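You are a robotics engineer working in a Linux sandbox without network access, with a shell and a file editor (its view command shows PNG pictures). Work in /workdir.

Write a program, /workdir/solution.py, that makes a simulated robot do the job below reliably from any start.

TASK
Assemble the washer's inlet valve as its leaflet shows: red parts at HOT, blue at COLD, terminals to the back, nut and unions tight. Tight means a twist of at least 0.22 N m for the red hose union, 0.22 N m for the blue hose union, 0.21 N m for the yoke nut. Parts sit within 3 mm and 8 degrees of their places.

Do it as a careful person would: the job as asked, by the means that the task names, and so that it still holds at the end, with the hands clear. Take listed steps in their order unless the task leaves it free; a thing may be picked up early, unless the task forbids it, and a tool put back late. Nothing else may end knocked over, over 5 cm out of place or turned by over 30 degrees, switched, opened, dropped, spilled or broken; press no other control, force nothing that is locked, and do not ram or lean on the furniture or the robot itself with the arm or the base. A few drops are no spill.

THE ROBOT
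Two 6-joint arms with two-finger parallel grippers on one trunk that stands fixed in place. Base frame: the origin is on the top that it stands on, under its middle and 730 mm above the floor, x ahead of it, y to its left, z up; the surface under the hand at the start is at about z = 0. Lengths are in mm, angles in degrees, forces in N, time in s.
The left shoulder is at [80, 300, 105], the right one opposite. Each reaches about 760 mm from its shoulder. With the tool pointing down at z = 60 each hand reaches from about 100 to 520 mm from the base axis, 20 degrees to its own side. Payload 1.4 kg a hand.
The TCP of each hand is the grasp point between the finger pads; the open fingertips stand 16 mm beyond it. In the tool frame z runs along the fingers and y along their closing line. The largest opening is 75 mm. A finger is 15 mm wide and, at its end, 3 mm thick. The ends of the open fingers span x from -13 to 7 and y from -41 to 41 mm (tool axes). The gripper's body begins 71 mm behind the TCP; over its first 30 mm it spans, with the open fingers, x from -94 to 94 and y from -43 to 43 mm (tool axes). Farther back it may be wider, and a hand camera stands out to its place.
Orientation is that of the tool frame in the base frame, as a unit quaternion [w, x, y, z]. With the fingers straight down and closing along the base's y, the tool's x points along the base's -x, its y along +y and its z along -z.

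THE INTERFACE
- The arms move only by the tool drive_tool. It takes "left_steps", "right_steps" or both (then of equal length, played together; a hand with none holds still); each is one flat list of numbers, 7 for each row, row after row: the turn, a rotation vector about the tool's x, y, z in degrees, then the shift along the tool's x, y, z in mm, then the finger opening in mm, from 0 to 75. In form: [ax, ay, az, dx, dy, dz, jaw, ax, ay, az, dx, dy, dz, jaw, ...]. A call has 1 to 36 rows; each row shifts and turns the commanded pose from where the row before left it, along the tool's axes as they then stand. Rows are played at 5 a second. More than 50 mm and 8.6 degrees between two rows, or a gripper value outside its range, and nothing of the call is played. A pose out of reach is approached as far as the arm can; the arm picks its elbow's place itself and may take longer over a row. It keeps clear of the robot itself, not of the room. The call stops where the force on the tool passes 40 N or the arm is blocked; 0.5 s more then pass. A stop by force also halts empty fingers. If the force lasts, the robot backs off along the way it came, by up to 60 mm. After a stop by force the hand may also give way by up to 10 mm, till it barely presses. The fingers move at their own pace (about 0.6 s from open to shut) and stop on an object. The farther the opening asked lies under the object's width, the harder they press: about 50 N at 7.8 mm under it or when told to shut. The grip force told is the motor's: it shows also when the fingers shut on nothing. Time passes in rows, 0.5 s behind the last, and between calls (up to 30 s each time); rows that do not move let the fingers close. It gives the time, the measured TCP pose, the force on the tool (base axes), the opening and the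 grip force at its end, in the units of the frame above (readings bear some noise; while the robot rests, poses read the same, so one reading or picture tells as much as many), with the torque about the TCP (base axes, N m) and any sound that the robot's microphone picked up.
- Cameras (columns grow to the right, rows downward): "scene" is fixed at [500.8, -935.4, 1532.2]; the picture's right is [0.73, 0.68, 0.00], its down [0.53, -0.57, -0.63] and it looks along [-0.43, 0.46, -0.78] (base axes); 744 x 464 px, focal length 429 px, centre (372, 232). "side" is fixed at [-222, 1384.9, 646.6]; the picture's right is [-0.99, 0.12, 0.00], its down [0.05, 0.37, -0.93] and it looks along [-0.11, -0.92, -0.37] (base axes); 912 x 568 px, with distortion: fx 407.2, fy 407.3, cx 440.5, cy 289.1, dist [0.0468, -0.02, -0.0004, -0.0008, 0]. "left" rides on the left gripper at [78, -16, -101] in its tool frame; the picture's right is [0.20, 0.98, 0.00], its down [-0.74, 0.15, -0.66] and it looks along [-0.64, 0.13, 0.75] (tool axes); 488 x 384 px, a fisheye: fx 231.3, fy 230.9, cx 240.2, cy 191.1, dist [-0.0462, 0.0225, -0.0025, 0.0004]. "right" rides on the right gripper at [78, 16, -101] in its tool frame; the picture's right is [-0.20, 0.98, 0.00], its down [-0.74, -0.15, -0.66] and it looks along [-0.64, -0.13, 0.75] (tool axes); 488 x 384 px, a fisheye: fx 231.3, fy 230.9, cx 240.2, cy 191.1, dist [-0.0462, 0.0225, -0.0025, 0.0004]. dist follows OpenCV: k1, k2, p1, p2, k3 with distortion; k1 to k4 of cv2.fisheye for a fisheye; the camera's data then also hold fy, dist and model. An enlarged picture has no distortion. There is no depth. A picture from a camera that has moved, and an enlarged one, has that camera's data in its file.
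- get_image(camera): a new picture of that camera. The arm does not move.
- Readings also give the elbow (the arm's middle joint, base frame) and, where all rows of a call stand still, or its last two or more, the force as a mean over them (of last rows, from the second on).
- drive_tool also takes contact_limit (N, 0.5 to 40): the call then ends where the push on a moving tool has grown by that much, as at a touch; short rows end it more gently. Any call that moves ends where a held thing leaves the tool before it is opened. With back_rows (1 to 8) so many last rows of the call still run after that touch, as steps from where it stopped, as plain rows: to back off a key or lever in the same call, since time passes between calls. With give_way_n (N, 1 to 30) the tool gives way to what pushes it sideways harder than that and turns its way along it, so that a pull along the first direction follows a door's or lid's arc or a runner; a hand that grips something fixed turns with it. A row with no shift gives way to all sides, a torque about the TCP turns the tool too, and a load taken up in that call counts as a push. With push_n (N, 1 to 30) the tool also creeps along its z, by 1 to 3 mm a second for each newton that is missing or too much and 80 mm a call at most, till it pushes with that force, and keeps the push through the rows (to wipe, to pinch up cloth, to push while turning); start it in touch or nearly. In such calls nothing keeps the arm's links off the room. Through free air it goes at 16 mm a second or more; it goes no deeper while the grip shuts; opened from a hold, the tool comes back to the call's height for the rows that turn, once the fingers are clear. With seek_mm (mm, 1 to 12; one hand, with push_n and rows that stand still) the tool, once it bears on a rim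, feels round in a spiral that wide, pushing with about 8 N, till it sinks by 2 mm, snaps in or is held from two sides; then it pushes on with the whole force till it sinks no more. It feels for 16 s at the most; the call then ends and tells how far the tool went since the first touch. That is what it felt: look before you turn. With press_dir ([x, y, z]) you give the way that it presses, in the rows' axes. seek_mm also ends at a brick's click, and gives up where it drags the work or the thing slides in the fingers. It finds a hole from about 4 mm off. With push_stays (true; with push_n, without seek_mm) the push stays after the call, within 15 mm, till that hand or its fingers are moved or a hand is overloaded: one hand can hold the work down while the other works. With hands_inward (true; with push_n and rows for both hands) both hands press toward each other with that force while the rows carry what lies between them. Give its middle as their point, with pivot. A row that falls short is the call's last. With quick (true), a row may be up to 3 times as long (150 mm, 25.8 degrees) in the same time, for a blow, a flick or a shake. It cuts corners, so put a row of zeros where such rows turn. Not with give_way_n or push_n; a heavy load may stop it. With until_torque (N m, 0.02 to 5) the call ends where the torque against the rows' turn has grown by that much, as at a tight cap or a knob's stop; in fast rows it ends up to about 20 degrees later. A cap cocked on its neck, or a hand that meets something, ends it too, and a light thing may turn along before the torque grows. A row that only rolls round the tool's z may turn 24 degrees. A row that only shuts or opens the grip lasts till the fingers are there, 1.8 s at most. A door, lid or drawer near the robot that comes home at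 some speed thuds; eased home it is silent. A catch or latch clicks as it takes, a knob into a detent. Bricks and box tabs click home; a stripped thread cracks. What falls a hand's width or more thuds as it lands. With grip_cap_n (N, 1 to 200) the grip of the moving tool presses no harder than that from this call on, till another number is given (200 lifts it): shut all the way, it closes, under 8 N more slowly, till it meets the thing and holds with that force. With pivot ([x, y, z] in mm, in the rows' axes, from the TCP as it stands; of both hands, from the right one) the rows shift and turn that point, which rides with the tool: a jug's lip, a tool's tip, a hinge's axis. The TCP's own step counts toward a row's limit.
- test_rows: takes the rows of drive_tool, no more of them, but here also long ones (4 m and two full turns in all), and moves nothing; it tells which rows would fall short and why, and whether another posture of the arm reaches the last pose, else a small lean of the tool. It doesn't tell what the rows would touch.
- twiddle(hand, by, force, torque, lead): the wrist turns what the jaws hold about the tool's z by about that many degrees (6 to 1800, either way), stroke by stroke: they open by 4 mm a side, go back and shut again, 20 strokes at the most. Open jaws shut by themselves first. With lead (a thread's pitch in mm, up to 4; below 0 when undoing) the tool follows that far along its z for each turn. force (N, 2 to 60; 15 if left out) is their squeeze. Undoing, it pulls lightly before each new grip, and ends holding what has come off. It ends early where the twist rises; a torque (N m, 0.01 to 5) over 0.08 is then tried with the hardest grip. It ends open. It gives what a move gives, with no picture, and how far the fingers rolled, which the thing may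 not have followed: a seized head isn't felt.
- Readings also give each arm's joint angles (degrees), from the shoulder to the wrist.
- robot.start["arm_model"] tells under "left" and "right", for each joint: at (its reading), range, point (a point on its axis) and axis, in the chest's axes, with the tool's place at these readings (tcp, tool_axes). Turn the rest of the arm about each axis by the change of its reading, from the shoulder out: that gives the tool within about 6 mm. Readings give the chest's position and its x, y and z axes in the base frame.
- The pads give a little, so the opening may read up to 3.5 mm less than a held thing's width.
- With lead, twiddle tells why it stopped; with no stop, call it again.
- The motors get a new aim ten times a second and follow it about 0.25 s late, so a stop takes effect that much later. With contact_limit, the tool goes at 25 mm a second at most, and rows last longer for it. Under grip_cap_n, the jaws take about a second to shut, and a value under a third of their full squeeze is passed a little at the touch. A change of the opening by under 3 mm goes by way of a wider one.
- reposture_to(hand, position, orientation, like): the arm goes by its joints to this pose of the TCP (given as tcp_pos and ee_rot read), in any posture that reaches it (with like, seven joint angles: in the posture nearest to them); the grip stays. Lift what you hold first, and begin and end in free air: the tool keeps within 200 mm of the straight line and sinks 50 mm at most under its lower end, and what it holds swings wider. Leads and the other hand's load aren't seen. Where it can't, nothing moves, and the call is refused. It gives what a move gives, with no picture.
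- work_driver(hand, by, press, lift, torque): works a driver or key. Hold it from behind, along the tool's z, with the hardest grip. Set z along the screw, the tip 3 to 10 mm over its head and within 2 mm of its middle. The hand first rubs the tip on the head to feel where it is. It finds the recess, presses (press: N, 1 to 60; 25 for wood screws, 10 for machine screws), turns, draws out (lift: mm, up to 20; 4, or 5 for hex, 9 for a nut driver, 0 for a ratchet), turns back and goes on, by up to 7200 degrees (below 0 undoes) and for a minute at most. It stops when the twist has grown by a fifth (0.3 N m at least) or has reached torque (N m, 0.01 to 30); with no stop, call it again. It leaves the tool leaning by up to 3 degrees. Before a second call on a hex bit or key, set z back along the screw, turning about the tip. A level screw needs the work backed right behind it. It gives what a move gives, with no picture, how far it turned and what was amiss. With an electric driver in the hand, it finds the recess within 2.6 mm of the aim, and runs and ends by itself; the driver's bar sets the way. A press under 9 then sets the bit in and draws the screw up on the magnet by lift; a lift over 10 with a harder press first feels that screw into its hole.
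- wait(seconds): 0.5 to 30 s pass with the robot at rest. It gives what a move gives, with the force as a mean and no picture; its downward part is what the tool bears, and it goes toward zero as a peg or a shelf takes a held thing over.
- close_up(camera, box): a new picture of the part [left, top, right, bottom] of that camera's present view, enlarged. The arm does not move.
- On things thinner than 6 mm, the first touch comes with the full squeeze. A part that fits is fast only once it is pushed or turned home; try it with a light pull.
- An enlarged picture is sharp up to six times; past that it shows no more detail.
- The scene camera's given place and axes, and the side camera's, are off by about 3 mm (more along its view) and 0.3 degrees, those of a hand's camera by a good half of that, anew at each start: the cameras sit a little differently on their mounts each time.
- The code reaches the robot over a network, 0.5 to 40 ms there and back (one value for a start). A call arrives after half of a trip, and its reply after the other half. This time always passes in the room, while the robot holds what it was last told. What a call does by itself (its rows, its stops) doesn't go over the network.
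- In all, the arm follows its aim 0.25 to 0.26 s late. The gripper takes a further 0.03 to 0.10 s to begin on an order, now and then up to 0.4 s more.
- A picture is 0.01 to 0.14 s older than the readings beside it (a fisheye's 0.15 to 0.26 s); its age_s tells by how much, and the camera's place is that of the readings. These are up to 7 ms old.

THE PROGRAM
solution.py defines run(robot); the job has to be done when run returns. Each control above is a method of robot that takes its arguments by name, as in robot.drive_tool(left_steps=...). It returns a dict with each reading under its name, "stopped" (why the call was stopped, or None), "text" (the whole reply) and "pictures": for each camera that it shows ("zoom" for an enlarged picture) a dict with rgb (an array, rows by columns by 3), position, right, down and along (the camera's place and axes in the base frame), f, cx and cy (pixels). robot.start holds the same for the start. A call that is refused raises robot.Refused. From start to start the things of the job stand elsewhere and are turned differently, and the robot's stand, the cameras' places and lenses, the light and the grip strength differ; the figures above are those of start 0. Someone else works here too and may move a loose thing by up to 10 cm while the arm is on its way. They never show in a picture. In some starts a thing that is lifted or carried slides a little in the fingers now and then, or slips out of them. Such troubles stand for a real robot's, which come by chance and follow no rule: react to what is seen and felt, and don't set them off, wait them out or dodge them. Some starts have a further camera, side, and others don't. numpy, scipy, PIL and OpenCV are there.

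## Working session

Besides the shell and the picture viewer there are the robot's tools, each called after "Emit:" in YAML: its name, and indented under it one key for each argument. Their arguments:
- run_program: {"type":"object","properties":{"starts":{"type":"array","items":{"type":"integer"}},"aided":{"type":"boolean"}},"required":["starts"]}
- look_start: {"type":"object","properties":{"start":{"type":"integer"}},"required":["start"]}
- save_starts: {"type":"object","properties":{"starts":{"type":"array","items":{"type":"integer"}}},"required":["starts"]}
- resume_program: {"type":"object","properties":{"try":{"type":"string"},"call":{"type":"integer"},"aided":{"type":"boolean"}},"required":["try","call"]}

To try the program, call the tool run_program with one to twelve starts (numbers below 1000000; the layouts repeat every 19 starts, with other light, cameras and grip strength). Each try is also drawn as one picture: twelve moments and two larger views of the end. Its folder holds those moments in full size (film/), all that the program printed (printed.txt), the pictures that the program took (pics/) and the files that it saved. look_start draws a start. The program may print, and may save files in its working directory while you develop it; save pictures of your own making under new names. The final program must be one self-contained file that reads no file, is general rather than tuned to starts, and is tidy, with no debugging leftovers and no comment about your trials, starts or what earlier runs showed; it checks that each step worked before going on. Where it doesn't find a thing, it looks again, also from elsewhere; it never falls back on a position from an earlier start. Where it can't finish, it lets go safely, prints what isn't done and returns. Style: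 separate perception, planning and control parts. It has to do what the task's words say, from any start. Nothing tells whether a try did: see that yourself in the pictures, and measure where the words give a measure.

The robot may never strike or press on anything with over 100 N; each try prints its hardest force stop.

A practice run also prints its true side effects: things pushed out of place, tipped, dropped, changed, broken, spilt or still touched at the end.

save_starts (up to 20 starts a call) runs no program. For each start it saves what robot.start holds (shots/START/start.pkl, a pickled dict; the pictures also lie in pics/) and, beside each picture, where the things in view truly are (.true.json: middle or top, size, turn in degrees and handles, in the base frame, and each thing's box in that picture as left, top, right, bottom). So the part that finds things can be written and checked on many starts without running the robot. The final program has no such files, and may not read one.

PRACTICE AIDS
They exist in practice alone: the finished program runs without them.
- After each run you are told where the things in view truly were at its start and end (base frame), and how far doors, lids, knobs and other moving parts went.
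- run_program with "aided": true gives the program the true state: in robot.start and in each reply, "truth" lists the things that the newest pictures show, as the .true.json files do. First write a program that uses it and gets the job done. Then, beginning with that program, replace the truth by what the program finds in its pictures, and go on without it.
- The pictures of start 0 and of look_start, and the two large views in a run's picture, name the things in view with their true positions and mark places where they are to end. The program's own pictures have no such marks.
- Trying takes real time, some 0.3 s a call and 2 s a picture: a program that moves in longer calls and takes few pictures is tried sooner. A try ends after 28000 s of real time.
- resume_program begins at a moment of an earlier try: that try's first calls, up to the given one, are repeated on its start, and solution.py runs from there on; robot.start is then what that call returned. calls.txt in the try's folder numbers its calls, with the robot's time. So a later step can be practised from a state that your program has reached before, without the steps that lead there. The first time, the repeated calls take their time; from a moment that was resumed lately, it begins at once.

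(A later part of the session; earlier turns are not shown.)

Emit:
run_program:
  starts: [570,573,574,576,577,578,579,580,582,585,587,588]

```text
start 570: the program ran to its end; ended at 1693 s after 1133 calls; force stops 0; side effects: none; picture: runs/049_start570/film.png
truly, at the start (base frame, mm): diaphragm middle [455.0, 284.0, 20.0], turned -36.0 degrees; plunger middle [325.0, 370.0, 26.0], turned 4.0 degrees; plunger guide middle [389.0, 226.0, 35.0], turned 58.0 degrees; red coil middle [423.0, -367.0, 29.0], turned 56.0 degrees; strainer middle [501.0, 231.0, 28.0], turned -145.0 degrees; hose washer middle [289.0, 210.0, 22.0], turned -90.0 degrees; diaphragm middle [204.0, -210.0, 14.0], turned 95.0 degrees; plunger middle [219.0, -300.0, 26.0], turned -147.0 degrees; plunger guide middle [503.0, -315.0, 35.0], turned -152.0 degrees; blue coil middle [401.0, 397.0, 29.0], turned 174.0 degrees; strainer middle [300.0, -319.0, 28.0], turned -165.0 degrees; hose washer middle [289.0, -170.0, 22.0], turned -90.0 degrees; coil yoke middle [279.0, 95.0, 22.0], turned -90.0 degrees; red hose union middle [409.0, -291.0, 35.0], turned -130.0 degrees; blue hose union middle [195.0, 231.0, 28.0], turned 125.0 degrees; yoke nut middle [275.0, -17.0, 21.0], turned -105.0 degrees
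truly, at the end (base frame, mm): diaphragm middle [452.0, 59.0, 48.0], turned -31.0 degrees; plunger middle [452.0, 59.0, 62.0], turned -22.0 degrees; plunger guide middle [452.0, 59.0, 71.0], turned 79.0 degrees; red coil middle [459.0, 58.0, 69.0], turned -92.0 degrees; strainer middle [392.0, 64.0, 64.0], turned -161.0 degrees; hose washer middle [392.0, 65.0, 72.0], turned -123.0 degrees; diaphragm middle [450.0, -21.0, 48.0], turned 25.0 degrees; plunger guide middle [450.0, -22.0, 71.0], turned -136.0 degrees; blue coil middle [456.0, -22.0, 69.0], turned -93.0 degrees; strainer middle [391.0, -24.0, 64.0], turned -92.0 degrees; coil yoke middle [451.0, 19.0, 88.0], turned -93.0 degrees; red hose union middle [391.0, 65.0, 82.0], turned 9.0 degrees; blue hose union middle [390.0, -25.0, 82.0], turned 78.0 degrees; yoke nut middle [451.0, 19.0, 99.0], turned -166.0 degrees; dryer ball middle [282.0, -611.0, 26.0], turned -176.0 degrees; dryer ball middle [360.0, -652.0, 26.0], turned -35.0 degrees
coil at COLD: it slipped out of the fingers
yoke nut: it does not sit in its place
The valve is assembled.

start 573: the program ran to its end; ended at 1599 s after 1017 calls; force stops 0; side effects: none; picture: runs/049_start573/film.png
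truly, at the start (base frame, mm): diaphragm middle [520.0, 190.0, 20.0], turned -179.0 degrees; plunger middle [333.0, 254.0, 26.0], turned -38.0 degrees; plunger guide middle [175.0, 30.0, 13.0], turned -116.0 degrees; red coil middle [348.0, -261.0, 29.0], turned -90.0 degrees; strainer middle [497.0, 270.0, 28.0], turned 7.0 degrees; hose washer middle [289.0, 110.0, 22.0], turned -90.0 degrees; diaphragm middle [479.0, -476.0, 20.0], turned -22.0 degrees; plunger middle [399.0, -427.0, 26.0], turned 53.0 degrees; plunger guide middle [566.0, -380.0, 23.0], turned -11.0 degrees; blue coil middle [188.0, 213.0, 22.0], turned -157.0 degrees; strainer middle [292.0, -390.0, 28.0], turned -73.0 degrees; hose washer middle [289.0, -270.0, 22.0], turned -90.0 degrees; coil yoke middle [279.0, -5.0, 22.0], turned -90.0 degrees; red hose union middle [263.0, -447.0, 35.0], turned 141.0 degrees; blue hose union middle [195.0, 126.0, 28.0], turned 56.0 degrees; yoke nut middle [239.0, -137.0, 21.0], turned 177.0 degrees
truly, at the end (base frame, mm): diaphragm middle [450.0, -40.0, 48.0], turned 135.0 degrees; plunger middle [450.0, -40.0, 62.0], turned -87.0 degrees; plunger guide middle [451.0, -40.0, 71.0], turned 145.0 degrees; red coil middle [459.0, -40.0, 69.0], turned -92.0 degrees; strainer middle [391.0, -35.0, 64.0], turned -45.0 degrees; hose washer middle [391.0, -35.0, 72.0], turned -139.0 degrees; plunger guide middle [449.0, -121.0, 71.0], turned 8.0 degrees; blue coil middle [456.0, -121.0, 69.0], turned -93.0 degrees; strainer middle [390.0, -125.0, 64.0], turned -17.0 degrees; coil yoke middle [451.0, -80.0, 88.0], turned -91.0 degrees; red hose union middle [390.0, -35.0, 82.0], turned -54.0 degrees; blue hose union middle [390.0, -125.0, 82.0], turned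 -24.0 degrees; yoke nut middle [450.0, -80.0, 99.0], turned 64.0 degrees; dryer ball middle [282.0, -711.0, 26.0], turned -176.0 degrees; inlet valve board middle [379.0, -80.0, 12.0], turned -90.0 degrees; valve body middle [423.0, -80.0, 60.0], turned -90.0 degrees
plunger guide at HOT: the grip failed
washer at COLD: it is not in the hand as it should be
The valve is assembled.

start 574: the program ran to its end; ended at 1611 s after 1004 calls; force stops 0; side effects: none; picture: runs/049_start574/film.png
truly, at the start (base frame, mm): diaphragm middle [226.0, 158.0, 20.0], turned 113.0 degrees; plunger middle [299.0, 161.0, 26.0], turned -87.0 degrees; plunger guide middle [537.0, 300.0, 35.0], turned -112.0 degrees; red coil middle [189.0, -215.0, 17.0], turned -65.0 degrees; strainer middle [201.0, 39.0, 16.0], turned 8.0 degrees; hose washer middle [289.0, 110.0, 22.0], turned -90.0 degrees; diaphragm middle [535.0, -369.0, 20.0], turned -168.0 degrees; plunger middle [528.0, -205.0, 26.0], turned 36.0 degrees; plunger guide middle [300.0, -416.0, 35.0], turned -30.0 degrees; blue coil middle [439.0, 328.0, 29.0], turned 129.0 degrees; strainer middle [217.0, -101.0, 28.0], turned -53.0 degrees; hose washer middle [289.0, -270.0, 22.0], turned -90.0 degrees; coil yoke middle [279.0, -5.0, 22.0], turned -90.0 degrees; red hose union middle [364.0, -405.0, 35.0], turned -70.0 degrees; blue hose union middle [252.0, 229.0, 35.0], turned 88.0 degrees; yoke nut middle [313.0, -155.0, 21.0], turned -105.0 degrees
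truly, at the end (base frame, mm): diaphragm middle [450.0, -39.0, 48.0], turned 126.0 degrees; plunger middle [450.0, -39.0, 62.0], turned -150.0 degrees; plunger guide middle [450.0, -39.0, 71.0], turned -163.0 degrees; red coil middle [457.0, -40.0, 69.0], turned -94.0 degrees; strainer middle [390.0, -34.0, 64.0], turned -35.0 degrees; hose washer middle [389.0, -34.0, 72.0], turned -78.0 degrees; diaphragm middle [449.0, -120.0, 48.0], turned 37.0 degrees; plunger middle [449.0, -120.0, 62.0], turned -160.0 degrees; plunger guide middle [448.0, -120.0, 71.0], turned 84.0 degrees; blue coil middle [455.0, -120.0, 69.0], turned -94.0 degrees; strainer middle [389.0, -124.0, 64.0], turned -121.0 degrees; coil yoke middle [449.0, -80.0, 88.0], turned -92.0 degrees; red hose union middle [390.0, -35.0, 82.0], turned 61.0 degrees; blue hose union middle [389.0, -125.0, 82.0], turned 57.0 degrees; yoke nut middle [449.0, -80.0, 99.0], turned -121.0 degrees; dryer ball middle [282.0, -711.0, 26.0], turned -176.0 degrees
diaphragm at COLD: it is not where it was
hose union at HOT: the hose washer under it is out of place
The valve is assembled.

start 576: the program ran to its end; ended at 1456 s after 928 calls; force stops 0; side effects: none; picture: runs/049_start576/film.png
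truly, at the start (base frame, mm): diaphragm middle [205.0, 246.0, 14.0], turned 64.0 degrees; plunger middle [441.0, 331.0, 26.0], turned 127.0 degrees; plunger guide middle [451.0, 261.0, 35.0], turned -179.0 degrees; red coil middle [247.0, -336.0, 29.0], turned 169.0 degrees; strainer middle [350.0, 174.0, 28.0], turned 21.0 degrees; hose washer middle [289.0, 110.0, 22.0], turned -90.0 degrees; diaphragm middle [377.0, -310.0, 20.0], turned -88.0 degrees; plunger middle [236.0, -214.0, 26.0], turned -145.0 degrees; plunger guide middle [577.0, -337.0, 23.0], turned 26.0 degrees; blue coil middle [559.0, 250.0, 26.0], turned 63.0 degrees; strainer middle [218.0, -143.0, 28.0], turned 98.0 degrees; hose washer middle [289.0, -270.0, 22.0], turned -90.0 degrees; coil yoke middle [279.0, -5.0, 22.0], turned -90.0 degrees; red hose union middle [351.0, -399.0, 35.0], turned 172.0 degrees; blue hose union middle [192.0, 128.0, 23.0], turned -130.0 degrees; yoke nut middle [277.0, -185.0, 21.0], turned 91.0 degrees
truly, at the end (base frame, mm): diaphragm middle [450.0, -40.0, 48.0], turned -82.0 degrees; plunger middle [450.0, -40.0, 62.0], turned 101.0 degrees; plunger guide middle [449.0, -39.0, 71.0], turned 133.0 degrees; red coil middle [457.0, -39.0, 69.0], turned -90.0 degrees; strainer middle [389.0, -35.0, 64.0], turned 4.0 degrees; hose washer middle [389.0, -35.0, 72.0], turned -152.0 degrees; diaphragm middle [450.0, -120.0, 48.0], turned -61.0 degrees; plunger guide middle [451.0, -120.0, 71.0], turned -26.0 degrees; blue coil middle [458.0, -120.0, 69.0], turned -90.0 degrees; strainer middle [389.0, -125.0, 64.0], turned 110.0 degrees; hose washer middle [390.0, -125.0, 72.0], turned -42.0 degrees; coil yoke middle [450.0, -80.0, 88.0], turned -89.0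 degrees; red hose union middle [389.0, -35.0, 82.0], turned -138.0 degrees; blue hose union middle [389.0, -125.0, 82.0], turned 162.0 degrees; yoke nut middle [449.0, -80.0, 99.0], turned 30.0 degrees; dryer ball middle [282.0, -711.0, 26.0], turned -176.0 degrees
The valve is assembled.

start 577: the program ran to its end; ended at 1426 s after 937 calls; force stops 0; side effects: none; picture: runs/049_start577/film.png
truly, at the start (base frame, mm): diaphragm middle [492.0, 388.0, 20.0], turned 32.0 degrees; plunger middle [335.0, 374.0, 26.0], turned 54.0 degrees; plunger guide middle [169.0, 201.0, 13.0], turned -103.0 degrees; red coil middle [511.0, -341.0, 29.0], turned -62.0 degrees; strainer middle [561.0, 256.0, 16.0], turned 17.0 degrees; hose washer middle [289.0, 210.0, 22.0], turned -90.0 degrees; diaphragm middle [386.0, -134.0, 20.0], turned 7.0 degrees; plunger middle [257.0, -195.0, 26.0], turned -179.0 degrees; plunger guide middle [435.0, -370.0, 35.0], turned 57.0 degrees; blue coil middle [297.0, -62.0, 29.0], turned -9.0 degrees; strainer middle [241.0, -129.0, 28.0], turned -145.0 degrees; hose washer middle [289.0, -170.0, 22.0], turned -90.0 degrees; coil yoke middle [279.0, 95.0, 22.0], turned -90.0 degrees; red hose union middle [339.0, -273.0, 35.0], turned -12.0 degrees; blue hose union middle [134.0, 347.0, 15.0], turned -48.0 degrees; yoke nut middle [193.0, -73.0, 9.0], turned -111.0 degrees
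truly, at the end (base frame, mm): diaphragm middle [450.0, 60.0, 48.0], turned -25.0 degrees; plunger middle [450.0, 60.0, 62.0], turned -1.0 degrees; plunger guide middle [451.0, 60.0, 71.0], turned -87.0 degrees; red coil middle [459.0, 60.0, 69.0], turned -92.0 degrees; strainer middle [390.0, 65.0, 64.0], turned -3.0 degrees; hose washer middle [390.0, -25.0, 72.0], turned -135.0 degrees; diaphragm middle [450.0, -20.0, 48.0], turned 5.0 degrees; plunger middle [450.0, -20.0, 62.0], turned 118.0 degrees; plunger guide middle [451.0, -20.0, 71.0], turned 93.0 degrees; blue coil middle [459.0, -20.0, 69.0], turned -91.0 degrees; strainer middle [390.0, -25.0, 64.0], turned -177.0 degrees; hose washer middle [391.0, 65.0, 72.0], turned -46.0 degrees; coil yoke middle [450.0, 20.0, 88.0], turned -91.0 degrees; red hose union middle [390.0, 65.0, 82.0], turned 42.0 degrees; blue hose union middle [390.0, -25.0, 82.0], turned -131.0 degrees; yoke nut middle [450.0, 20.0, 99.0], turned -45.0 degrees
plunger guide at COLD: it is not where it was
The valve is assembled.

start 578: the program ran to its end; ended at 1633 s after 1097 calls; force stops 0; side effects: none; picture: runs/049_start578/film.png
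truly, at the start (base frame, mm): diaphragm middle [231.0, 232.0, 20.0], turned 20.0 degrees; plunger middle [424.0, 328.0, 26.0], turned 61.0 degrees; plunger guide middle [426.0, 393.0, 35.0], turned -24.0 degrees; red coil middle [400.0, -315.0, 29.0], turned -104.0 degrees; strainer middle [234.0, 325.0, 28.0], turned -31.0 degrees; hose washer middle [289.0, 210.0, 22.0], turned -90.0 degrees; diaphragm middle [409.0, -128.0, 20.0], turned 103.0 degrees; plunger middle [315.0, -115.0, 26.0], turned -43.0 degrees; plunger guide middle [533.0, -235.0, 35.0], turned -97.0 degrees; blue coil middle [181.0, 60.0, 20.0], turned 126.0 degrees; strainer middle [224.0, -280.0, 28.0], turned 134.0 degrees; hose washer middle [289.0, -170.0, 22.0], turned -90.0 degrees; coil yoke middle [279.0, 95.0, 22.0], turned -90.0 degrees; red hose union middle [296.0, -333.0, 35.0], turned 86.0 degrees; blue hose union middle [390.0, 269.0, 35.0], turned -15.0 degrees; yoke nut middle [201.0, -167.0, 14.0], turned -86.0 degrees
truly, at the end (base frame, mm): diaphragm middle [450.0, 60.0, 48.0], turned -84.0 degrees; plunger middle [450.0, 60.0, 62.0], turned 47.0 degrees; plunger guide middle [450.0, 61.0, 71.0], turned -49.0 degrees; red coil middle [457.0, 61.0, 69.0], turned -91.0 degrees; strainer middle [389.0, 65.0, 64.0], turned -112.0 degrees; hose washer middle [389.0, 65.0, 72.0], turned -168.0 degrees; plunger guide middle [449.0, -20.0, 71.0], turned -102.0 degrees; blue coil middle [456.0, -21.0, 69.0], turned -93.0 degrees; strainer middle [390.0, -25.0, 64.0], turned -140.0 degrees; coil yoke middle [450.0, 21.0, 88.0], turned -91.0 degrees; red hose union middle [390.0, 65.0, 82.0], turned -140.0 degrees; blue hose union middle [390.0, -25.0, 82.0], turned 57.0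 degrees; yoke nut middle [450.0, 20.0, 99.0], turned 23.0 degrees; dryer ball middle [282.0, -611.0, 26.0], turned -176.0 degrees; dryer ball middle [360.0, -652.0, 26.0], turned -35.0 degrees; dryer ball middle [287.0, -697.0, 26.0], turned 137.0 degrees
diaphragm at HOT: it is not where it was
The valve is assembled.

start 579: the program ran to its end; ended at 1614 s after 1105 calls; force stops 0; side effects: none; picture: runs/049_start579/film.png
truly, at the start (base frame, mm): diaphragm middle [438.0, 274.0, 20.0], turned 12.0 degrees; plunger middle [428.0, 183.0, 26.0], turned -5.0 degrees; plunger guide middle [595.0, 300.0, 13.0], turned 113.0 degrees; red coil middle [191.0, 44.0, 23.0], turned 127.0 degrees; strainer middle [400.0, 164.0, 28.0], turned -169.0 degrees; hose washer middle [289.0, 210.0, 22.0], turned -90.0 degrees; diaphragm middle [335.0, -205.0, 20.0], turned -84.0 degrees; plunger middle [249.0, -300.0, 26.0], turned -118.0 degrees; plunger guide middle [572.0, -228.0, 23.0], turned 137.0 degrees; blue coil middle [253.0, 366.0, 29.0], turned -91.0 degrees; strainer middle [428.0, -306.0, 28.0], turned 144.0 degrees; hose washer middle [289.0, -170.0, 22.0], turned -90.0 degrees; coil yoke middle [279.0, 95.0, 22.0], turned -90.0 degrees; red hose union middle [355.0, -338.0, 35.0], turned 10.0 degrees; blue hose union middle [194.0, 233.0, 28.0], turned -42.0 degrees; yoke nut middle [198.0, -106.0, 9.0], turned 121.0 degrees
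truly, at the end (base frame, mm): diaphragm middle [452.0, 61.0, 48.0], turned -6.0 degrees; plunger middle [451.0, 60.0, 62.0], turned -37.0 degrees; plunger guide middle [452.0, 60.0, 71.0], turned 178.0 degrees; red coil middle [460.0, 60.0, 69.0], turned -91.0 degrees; strainer middle [392.0, 66.0, 64.0], turned 179.0 degrees; hose washer middle [392.0, 66.0, 72.0], turned -102.0 degrees; diaphragm middle [451.0, -19.0, 48.0], turned 80.0 degrees; plunger middle [451.0, -19.0, 62.0], turned -61.0 degrees; plunger guide middle [452.0, -20.0, 71.0], turned 114.0 degrees; blue coil middle [459.0, -20.0, 69.0], turned -91.0 degrees; strainer middle [391.0, -24.0, 64.0], turned -169.0 degrees; coil yoke middle [452.0, 21.0, 88.0], turned -90.0 degrees; red hose union middle [391.0, 66.0, 82.0], turned 67.0 degrees; blue hose union middle [391.0, -24.0, 82.0], turned -111.0 degrees; yoke nut middle [451.0, 21.0, 99.0], turned 34.0 degrees; dryer ball middle [282.0, -611.0, 26.0], turned -176.0 degrees
strainer at HOT: it is not where it was
The valve is assembled.

start 580: the program ran to its end; ended at 1484 s after 927 calls; force stops 0; side effects: none; picture: runs/049_start580/film.png
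truly, at the start (base frame, mm): diaphragm middle [517.0, 352.0, 11.0], turned -39.0 degrees; plunger middle [286.0, 262.0, 26.0], turned -26.0 degrees; plunger guide middle [140.0, 154.0, 23.0], turned -137.0 degrees; red coil middle [266.0, -349.0, 29.0], turned -90.0 degrees; strainer middle [236.0, 278.0, 28.0], turned 158.0 degrees; diaphragm middle [282.0, -187.0, 20.0], turned 159.0 degrees; plunger middle [463.0, -198.0, 26.0], turned 134.0 degrees; plunger guide middle [208.0, -278.0, 35.0], turned 23.0 degrees; blue coil middle [406.0, 300.0, 29.0], turned -63.0 degrees; strainer middle [476.0, -164.0, 28.0], turned -52.0 degrees; hose washer middle [239.0, -220.0, 22.0], turned -90.0 degrees; coil yoke middle [229.0, 45.0, 22.0], turned -90.0 degrees; red hose union middle [329.0, -385.0, 35.0], turned -176.0 degrees; blue hose union middle [412.0, 198.0, 35.0], turned 36.0 degrees; yoke nut middle [209.0, -160.0, 21.0], turned 106.0 degrees; valve body middle [372.0, -30.0, 60.0], turned -90.0 degrees
truly, at the end (base frame, mm): diaphragm middle [400.0, 10.0, 48.0], turned 173.0 degrees; plunger middle [400.0, 11.0, 62.0], turned -1.0 degrees; plunger guide middle [401.0, 11.0, 71.0], turned 171.0 degrees; red coil middle [408.0, 10.0, 69.0], turned -95.0 degrees; strainer middle [340.0, 15.0, 64.0], turned 179.0 degrees; diaphragm middle [399.0, -70.0, 48.0], turned -38.0 degrees; plunger guide middle [399.0, -70.0, 71.0], turned -2.0 degrees; blue coil middle [406.0, -71.0, 69.0], turned -92.0 degrees; strainer middle [340.0, -75.0, 64.0], turned -25.0 degrees; coil yoke middle [400.0, -30.0, 88.0], turned -92.0 degrees; red hose union middle [339.0, 15.0, 82.0], turned -41.0 degrees; blue hose union middle [339.0, -75.0, 82.0], turned -9.0 degrees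; yoke nut middle [399.0, -30.0, 99.0], turned 110.0 degrees; dryer ball middle [232.0, -661.0, 26.0], turned -176.0 degrees; dryer ball middle [310.0, -702.0, 26.0], turned -35.0 degrees; dryer ball middle [237.0, -747.0, 26.0], turned 137.0 degrees
The valve is assembled.

start 582: the program ran to its end; ended at 1398 s after 925 calls; force stops 0; side effects: none; picture: runs/049_start582/film.png
truly, at the start (base frame, mm): diaphragm middle [330.0, 328.0, 20.0], turned 116.0 degrees; plunger middle [367.0, 183.0, 26.0], turned 169.0 degrees; plunger guide middle [394.0, 364.0, 35.0], turned -109.0 degrees; red coil middle [468.0, -249.0, 29.0], turned -130.0 degrees; strainer middle [484.0, 332.0, 28.0], turned 120.0 degrees; hose washer middle [239.0, 210.0, 22.0], turned -90.0 degrees; diaphragm middle [354.0, -379.0, 20.0], turned 18.0 degrees; plunger middle [368.0, -327.0, 26.0], turned -175.0 degrees; plunger guide middle [229.0, -298.0, 35.0], turned -14.0 degrees; blue coil middle [316.0, 404.0, 29.0], turned 126.0 degrees; strainer middle [231.0, -34.0, 28.0], turned 167.0 degrees; hose washer middle [239.0, -170.0, 22.0], turned -90.0 degrees; coil yoke middle [229.0, 95.0, 22.0], turned -90.0 degrees; red hose union middle [201.0, -235.0, 35.0], turned 10.0 degrees; blue hose union middle [192.0, 356.0, 35.0], turned 28.0 degrees; yoke nut middle [169.0, -32.0, 21.0], turned -35.0 degrees
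truly, at the end (base frame, mm): diaphragm middle [401.0, 60.0, 48.0], turned 66.0 degrees; plunger middle [401.0, 59.0, 62.0], turned 179.0 degrees; plunger guide middle [401.0, 59.0, 71.0], turned -139.0 degrees; red coil middle [409.0, 59.0, 69.0], turned -92.0 degrees; strainer middle [340.0, 65.0, 64.0], turned 62.0 degrees; hose washer middle [341.0, 65.0, 72.0], turned -135.0 degrees; diaphragm middle [400.0, -20.0, 48.0], turned 79.0 degrees; plunger guide middle [400.0, -20.0, 71.0], turned 103.0 degrees; blue coil middle [408.0, -20.0, 69.0], turned -92.0 degrees; strainer middle [339.0, -25.0, 64.0], turned 152.0 degrees; hose washer middle [340.0, -25.0, 72.0], turned -136.0 degrees; coil yoke middle [400.0, 19.0, 88.0], turned -91.0 degrees; red hose union middle [340.0, 65.0, 82.0], turned 32.0 degrees; blue hose union middle [340.0, -25.0, 82.0], turned -30.0 degrees; yoke nut middle [400.0, 20.0, 99.0], turned -13.0 degrees; dryer ball middle [232.0, -611.0, 26.0], turned -176.0 degrees
coil at HOT: it slipped out of the fingers
The valve is assembled.

start 585: the program ran to its end; ended at 1264 s after 877 calls; force stops 0; side effects: none; picture: runs/049_start585/film.png
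truly, at the start (base frame, mm): diaphragm middle [204.0, 126.0, 14.0], turned -97.0 degrees; plunger middle [460.0, 434.0, 26.0], turned 77.0 degrees; plunger guide middle [591.0, 304.0, 13.0], turned -81.0 degrees; red coil middle [406.0, -179.0, 29.0], turned 161.0 degrees; strainer middle [176.0, 324.0, 8.0], turned -90.0 degrees; hose washer middle [289.0, 210.0, 22.0], turned -90.0 degrees; diaphragm middle [352.0, -265.0, 20.0], turned -79.0 degrees; plunger middle [349.0, -162.0, 26.0], turned -98.0 degrees; plunger guide middle [241.0, -110.0, 35.0], turned -25.0 degrees; blue coil middle [480.0, 181.0, 29.0], turned 17.0 degrees; strainer middle [306.0, -205.0, 28.0], turned 101.0 degrees; hose washer middle [289.0, -170.0, 22.0], turned -90.0 degrees; coil yoke middle [279.0, 95.0, 22.0], turned -90.0 degrees; red hose union middle [225.0, -253.0, 35.0], turned 45.0 degrees; blue hose union middle [195.0, 262.0, 28.0], turned -163.0 degrees; yoke nut middle [300.0, -17.0, 21.0], turned -81.0 degrees
truly, at the end (base frame, mm): diaphragm middle [451.0, 59.0, 48.0], turned -33.0 degrees; plunger middle [451.0, 59.0, 62.0], turned 49.0 degrees; plunger guide middle [451.0, 59.0, 71.0], turned 107.0 degrees; red coil middle [459.0, 59.0, 69.0], turned -91.0 degrees; strainer middle [390.0, 64.0, 64.0], turned -89.0 degrees; hose washer middle [360.0, 131.0, 23.0], turned -78.0 degrees; diaphragm middle [450.0, -21.0, 48.0], turned -67.0 degrees; plunger middle [450.0, -21.0, 62.0], turned -117.0 degrees; plunger guide middle [449.0, -21.0, 71.0], turned -98.0 degrees; blue coil middle [457.0, -21.0, 69.0], turned -89.0 degrees; strainer middle [390.0, -25.0, 64.0], turned 131.0 degrees; hose washer middle [289.0, -170.0, 22.0], turned -90.0 degrees; coil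 yoke middle [451.0, 19.0, 88.0], turned -92.0 degrees; red hose union middle [225.0, -253.0, 35.0], turned 45.0 degrees; blue hose union middle [195.0, 262.0, 28.0], turned -164.0 degrees; yoke nut middle [450.0, 20.0, 99.0], turned -154.0 degrees
yoke nut: the grip on the red coil failed
washer at HOT: it slipped out of the fingers
washer at HOT: it is not where it was
washer at HOT: it is not where it was
washer at HOT: it is not where it was
washer at HOT: it is not where it was
washer at HOT: it is not where it was
washer at HOT: it is not where it was
washer at HOT: it is not where it was
Not done: washer at HOT, washer at COLD, hose union at HOT, hose union at COLD

start 587: the program ran to its end; ended at 1432 s after 930 calls; force stops 0; side effects: none; picture: runs/049_start587/film.png
truly, at the start (base frame, mm): diaphragm middle [512.0, 168.0, 20.0], turned -108.0 degrees; plunger middle [530.0, 117.0, 26.0], turned -143.0 degrees; plunger guide middle [318.0, 216.0, 35.0], turned -21.0 degrees; red coil middle [350.0, -192.0, 29.0], turned -119.0 degrees; strainer middle [553.0, 236.0, 16.0], turned -90.0 degrees; hose washer middle [289.0, 160.0, 22.0], turned -90.0 degrees; diaphragm middle [333.0, -359.0, 20.0], turned -102.0 degrees; plunger middle [528.0, -387.0, 26.0], turned -16.0 degrees; plunger guide middle [227.0, -237.0, 35.0], turned 59.0 degrees; blue coil middle [198.0, -11.0, 26.0], turned -59.0 degrees; strainer middle [429.0, -302.0, 28.0], turned 38.0 degrees; hose washer middle [289.0, -220.0, 22.0], turned -90.0 degrees; coil yoke middle [279.0, 45.0, 22.0], turned -90.0 degrees; red hose union middle [363.0, -280.0, 35.0], turned -127.0 degrees; blue hose union middle [231.0, 199.0, 35.0], turned 27.0 degrees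; yoke nut middle [184.0, -121.0, 9.0], turned 38.0 degrees
truly, at the end (base frame, mm): diaphragm middle [451.0, 11.0, 48.0], turned 92.0 degrees; plunger middle [450.0, 11.0, 62.0], turned -150.0 degrees; plunger guide middle [451.0, 11.0, 71.0], turned -21.0 degrees; red coil middle [459.0, 11.0, 69.0], turned -93.0 degrees; strainer middle [390.0, 15.0, 64.0], turned -106.0 degrees; hose washer middle [391.0, 16.0, 72.0], turned -26.0 degrees; diaphragm middle [450.0, -69.0, 48.0], turned -61.0 degrees; plunger guide middle [451.0, -69.0, 71.0], turned -22.0 degrees; blue coil middle [458.0, -69.0, 69.0], turned -91.0 degrees; strainer middle [390.0, -74.0, 64.0], turned 74.0 degrees; coil yoke middle [451.0, -30.0, 88.0], turned -90.0 degrees; red hose union middle [390.0, 16.0, 82.0], turned 10.0 degrees; blue hose union middle [390.0, -74.0, 82.0], turned 24.0 degrees; yoke nut middle [450.0, -29.0, 99.0], turned -140.0 degrees; dryer ball middle [282.0, -661.0, 26.0], turned -176.0 degrees; dryer ball middle [360.0, -702.0, 26.0], turned -35.0 degrees
The valve is assembled.

start 588: the program ran to its end; ended at 1480 s after 950 calls; force stops 0; side effects: none; picture: runs/049_start588/film.png
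truly, at the start (base frame, mm): diaphragm middle [235.0, 75.0, 20.0], turned 153.0 degrees; plunger middle [432.0, 262.0, 26.0], turned -62.0 degrees; plunger guide middle [406.0, 326.0, 35.0], turned -60.0 degrees; red coil middle [495.0, -400.0, 29.0], turned -72.0 degrees; strainer middle [519.0, 112.0, 28.0], turned -102.0 degrees; hose washer middle [289.0, 110.0, 22.0], turned -90.0 degrees; diaphragm middle [202.0, -357.0, 14.0], turned 78.0 degrees; plunger middle [490.0, -247.0, 26.0], turned 126.0 degrees; plunger guide middle [422.0, -363.0, 35.0], turned 105.0 degrees; blue coil middle [327.0, 299.0, 29.0], turned 175.0 degrees; strainer middle [312.0, -465.0, 28.0], turned -178.0 degrees; hose washer middle [289.0, -270.0, 22.0], turned -90.0 degrees; coil yoke middle [279.0, -5.0, 22.0], turned -90.0 degrees; red hose union middle [392.0, -435.0, 35.0], turned 80.0 degrees; blue hose union middle [335.0, 177.0, 35.0], turned 59.0 degrees; yoke nut middle [285.0, -181.0, 21.0], turned 93.0 degrees
truly, at the end (base frame, mm): diaphragm middle [450.0, -40.0, 48.0], turned 178.0 degrees; plunger middle [450.0, -41.0, 62.0], turned -69.0 degrees; plunger guide middle [451.0, -41.0, 71.0], turned -106.0 degrees; red coil middle [459.0, -41.0, 69.0], turned -94.0 degrees; strainer middle [390.0, -35.0, 64.0], turned -129.0 degrees; hose washer middle [390.0, -35.0, 72.0], turned -132.0 degrees; diaphragm middle [449.0, -120.0, 48.0], turned -112.0 degrees; plunger guide middle [449.0, -120.0, 71.0], turned 134.0 degrees; blue coil middle [457.0, -121.0, 69.0], turned -93.0 degrees; strainer middle [389.0, -125.0, 64.0], turned -116.0 degrees; hose washer middle [389.0, -125.0, 72.0], turned -34.0 degrees; coil yoke middle [450.0, -80.0, 88.0], turned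 -91.0 degrees; red hose union middle [389.0, -35.0, 82.0], turned -134.0 degrees; blue hose union middle [389.0, -125.0, 82.0], turned 61.0 degrees; yoke nut middle [449.0, -80.0, 99.0], turned -21.0 degrees; dryer ball middle [282.0, -711.0, 26.0], turned -176.0 degrees
diaphragm at COLD: it is not where it was
The valve is assembled.
```

```bash
cd /workdir; ls runs/049_start585 | head; ls runs/049_start585/pics | wc -l; tail -150 runs/049_start585/calls.txt | cut -c1-170; cat dev/pics.py dev/aimed.py
```

```text
calls.txt
film
film.png
pics
printed.txt
solution.py
598
728 1092.1 s drive_tool
729 1092.1 s close_up
730 1094.1 s drive_tool
731 1095.2 s drive_tool
732 1096.8 s drive_tool
733 1096.8 s close_up
734 1098.4 s drive_tool
735 1099.3 s drive_tool
736 1100.2 s drive_tool
737 1101.1 s drive_tool
738 1103.5 s drive_tool
739 1104.6 s drive_tool
740 1104.6 s close_up
741 1110.3 s drive_tool
742 1112.0 s drive_tool
743 1113.5 s drive_tool
744 1114.4 s drive_tool
745 1115.7 s drive_tool
746 1118.3 s drive_tool
747 1119.4 s drive_tool
748 1123.5 s drive_tool
749 1123.5 s close_up
750 1124.9 s drive_tool
751 1125.8 s drive_tool
752 1127.6 s drive_tool
753 1127.6 s close_up
754 1129.2 s drive_tool
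755 1130.1 s drive_tool
756 1131.0 s drive_tool
757 1133.1 s drive_tool
758 1134.2 s drive_tool
759 1134.2 s close_up
760 1137.6 s drive_tool
761 1137.8 s close_up
762 1137.9 s close_up
763 1139.0 s drive_tool
764 1139.9 s drive_tool
765 1140.8 s drive_tool
766 1142.7 s drive_tool
767 1142.8 s close_up
768 1142.9 s close_up
769 1144.0 s drive_tool
770 1145.2 s drive_tool
771 1145.2 s close_up
772 1145.4 s close_up
773 1147.7 s drive_tool
774 1150.2 s drive_tool
775 1151.0 s drive_tool
776 1152.7 s drive_tool
777 1152.8 s close_up
778 1153.1 s close_up
779 1156.0 s drive_tool
780 1156.9 s drive_tool
781 1158.5 s drive_tool
782 1158.5 s close_up
783 1160.0 s drive_tool
784 1162.1 s drive_tool
785 1163.3 s drive_tool
786 1163.3 s close_up
787 1167.1 s drive_tool
788 1167.3 s close_up
789 1167.5 s close_up
790 1168.6 s drive_tool
791 1169.5 s drive_tool
792 1170.5 s drive_tool
793 1171.4 s drive_tool
794 1173.1 s drive_tool
795 1173.1 s close_up
796 1173.3 s close_up
797 1175.5 s drive_tool
798 1176.6 s drive_tool
799 1176.6 s close_up
800 1176.8 s close_up
801 1179.0 s drive_tool
802 1181.6 s drive_tool
803 1182.3 s drive_tool
804 1184.3 s drive_tool
805 1184.3 s close_up
806 1184.5 s close_up
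807 1188.9 s drive_tool
808 1188.9 s close_up
809 1189.2 s close_up
810 1192.0 s close_up
811 1196.3 s drive_tool
812 1197.2 s drive_tool
813 1198.9 s drive_tool
814 1198.9 s close_up
815 1200.0 s drive_tool
816 1200.9 s drive_tool
817 1201.8 s drive_tool
818 1205.1 s drive_tool
819 1206.2 s drive_tool
820 1206.2 s close_up
821 1209.6 s drive_tool
822 1210.5 s drive_tool
823 1211.8 s drive_tool
824 1212.8 s drive_tool
825 1214.2 s drive_tool
826 1214.4 s close_up
827 1214.6 s close_up
828 1217.1 s drive_tool
829 1217.1 s close_up
830 1218.1 s drive_tool
831 1219.4 s drive_tool
832 1220.8 s drive_tool
833 1220.8 s close_up
834 1221.0 s close_up
835 1223.5 s drive_tool
836 1223.5 s close_up
837 1224.4 s drive_tool
838 1225.7 s drive_tool
839 1227.1 s drive_tool
840 1227.1 s close_up
841 1227.3 s close_up
842 1229.7 s drive_tool
843 1229.7 s close_up
844 1230.6 s drive_tool
845 1232.0 s drive_tool
846 1233.3 s drive_tool
847 1233.4 s close_up
848 1233.5 s close_up
849 1235.9 s drive_tool
850 1235.9 s close_up
851 1236.8 s drive_tool
852 1238.1 s drive_tool
853 1239.5 s drive_tool
854 1239.5 s close_up
855 1239.6 s close_up
856 1241.8 s drive_tool
857 1241.8 s close_up
858 1242.7 s drive_tool
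859 1244.0 s drive_tool
860 1245.4 s drive_tool
861 1245.4 s close_up
862 1245.6 s close_up
863 1248.5 s drive_tool
864 1248.5 s close_up
865 1249.5 s drive_tool
866 1250.8 s drive_tool
867 1252.0 s drive_tool
868 1252.0 s close_up
869 1252.2 s close_up
870 1253.1 s close_up
871 1253.2 s close_up
872 1255.5 s drive_tool
873 1255.5 s close_up
874 1256.4 s drive_tool
875 1257.7 s drive_tool
876 1261.5 s drive_tool
877 1263.8 s drive_tool
# pics.py run a:b[:step] [-c cols] [-s size]: the program's own pictures, with call number and time
import sys,cv2,numpy as np,os
A=sys.argv[1:];opt=lambda f,d:int(A[A.index(f)+1]) if f in A else d
run='/workdir/runs/'+A[0];calls=[l.split() for l in open(run+'/calls.txt')];z=[c for c in calls if c[3]=='close_up']
names=sorted([f for f in os.listdir(run+'/pics') if f.endswith('zoom.png')],key=lambda f:int(f.split('_')[0]))
if len(A)==1: print(len(z),len(names),names[:3],z[-1]);sys.exit()
ids=[i for a in A[1].split(',') for i in (range(*map(int,a.split(':'))) if ':' in a else [int(a)])];s=opt('-s',200);c=opt('-c',8);ims=[]
for i in ids:
    im=cv2.resize(cv2.imread(run+'/pics/'+names[i]),(s,s),interpolation=cv2.INTER_AREA);cv2.putText(im,f'{i} c{z[i][0]} {z[i][1]}',(2,12),0,0.42,(0,255,255),1);ims.append(im)
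ims+=[0*ims[0]]*(-len(ims)%c)
if os.path.exists('/tmp/m.png'): os.remove('/tmp/m.png')
cv2.imwrite('/tmp/m.png',np.vstack([np.hstack(ims[i:i+c]) for i in range(0,len(ims),c)]))
# aimed.py run x y z [maxwidth]: indices of the program's pictures that are aimed at a point
import sys,json,os,numpy as np
from PIL import Image
run='/workdir/runs/'+sys.argv[1];p=np.array(list(map(float,sys.argv[2:5])));mw=float(sys.argv[5]) if len(sys.argv)>5 else 200
names=sorted([f for f in os.listdir(run+'/pics') if f.endswith('zoom.png')],key=lambda f:int(f.split('_')[0]))
out=[]
for i,n in enumerate(names):
    j=json.load(open(run+'/pics/'+n[:-4]+'.json'));w,h=Image.open(run+'/pics/'+n).size
    d=p-j['position'];c=np.array([d@j['right'],d@j['down'],d@j['along']])
    if c[2]<=0: continue
    u=np.array([j['cx'],j['cy']])+j['f']*c[:2]/c[2];width=w/j['f']*c[2]
    if np.abs(u/[w,h]-0.5).max()*width<float(os.environ.get("R",50)) and width<mw: out.append(i)
print(','.join(map(str,out)))
```

View /workdir/runs/049_start585/film.png

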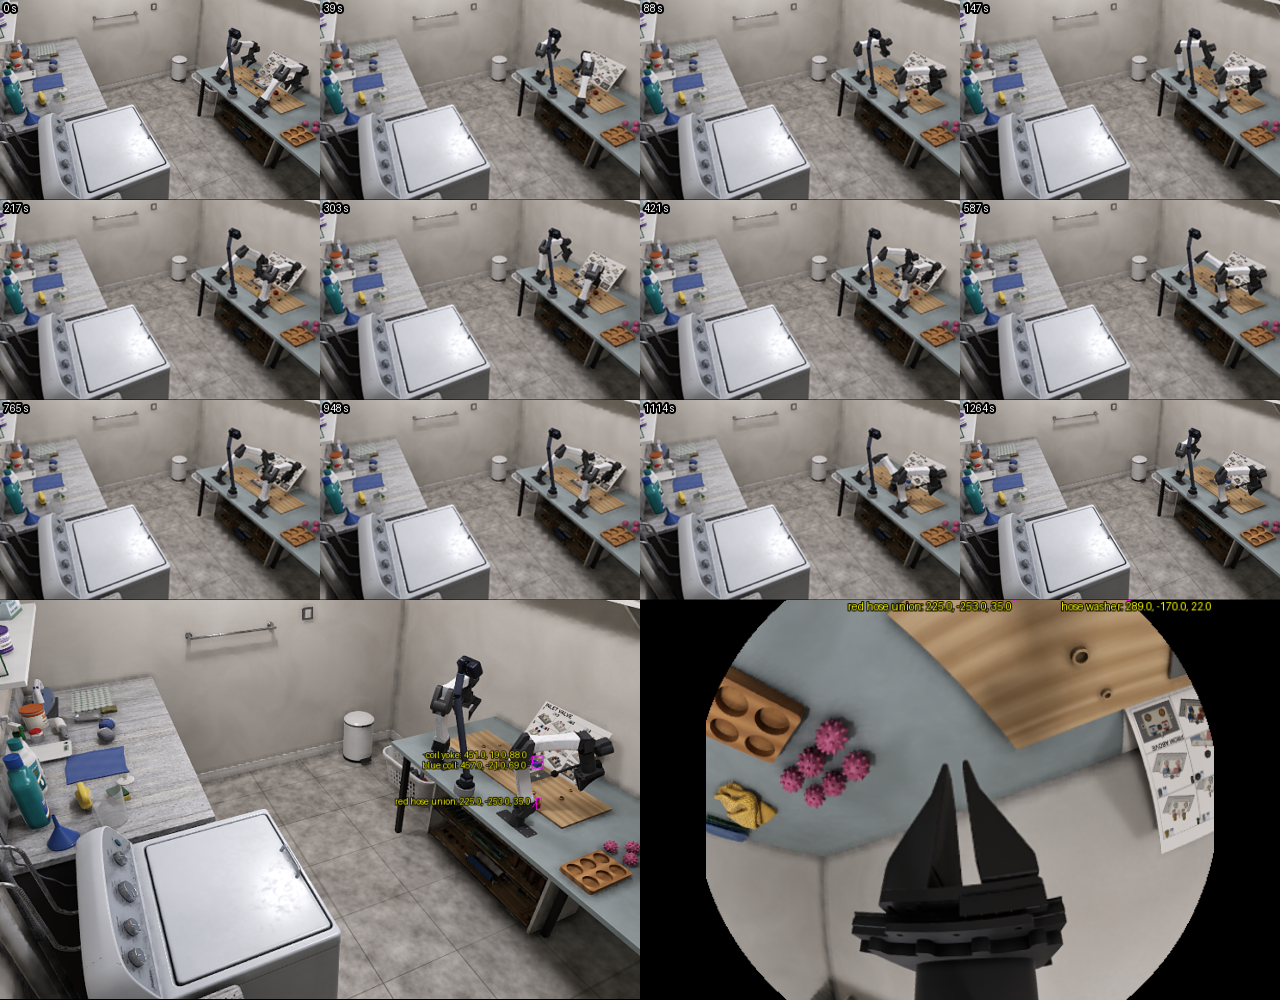

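```bash
cd /workdir; python3 dev/pics.py 049_start585; N=$(ls runs/049_start585/pics | grep -c zoom.png); echo $N; python3 dev/pics.py 049_start585 $((N-30)):$N -c 6 -s 260
```

```text
295 295 ['002_zoom.png', '005_zoom.png', '007_zoom.png'] ['873', '1255.5', 's', 'close_up']
295
```

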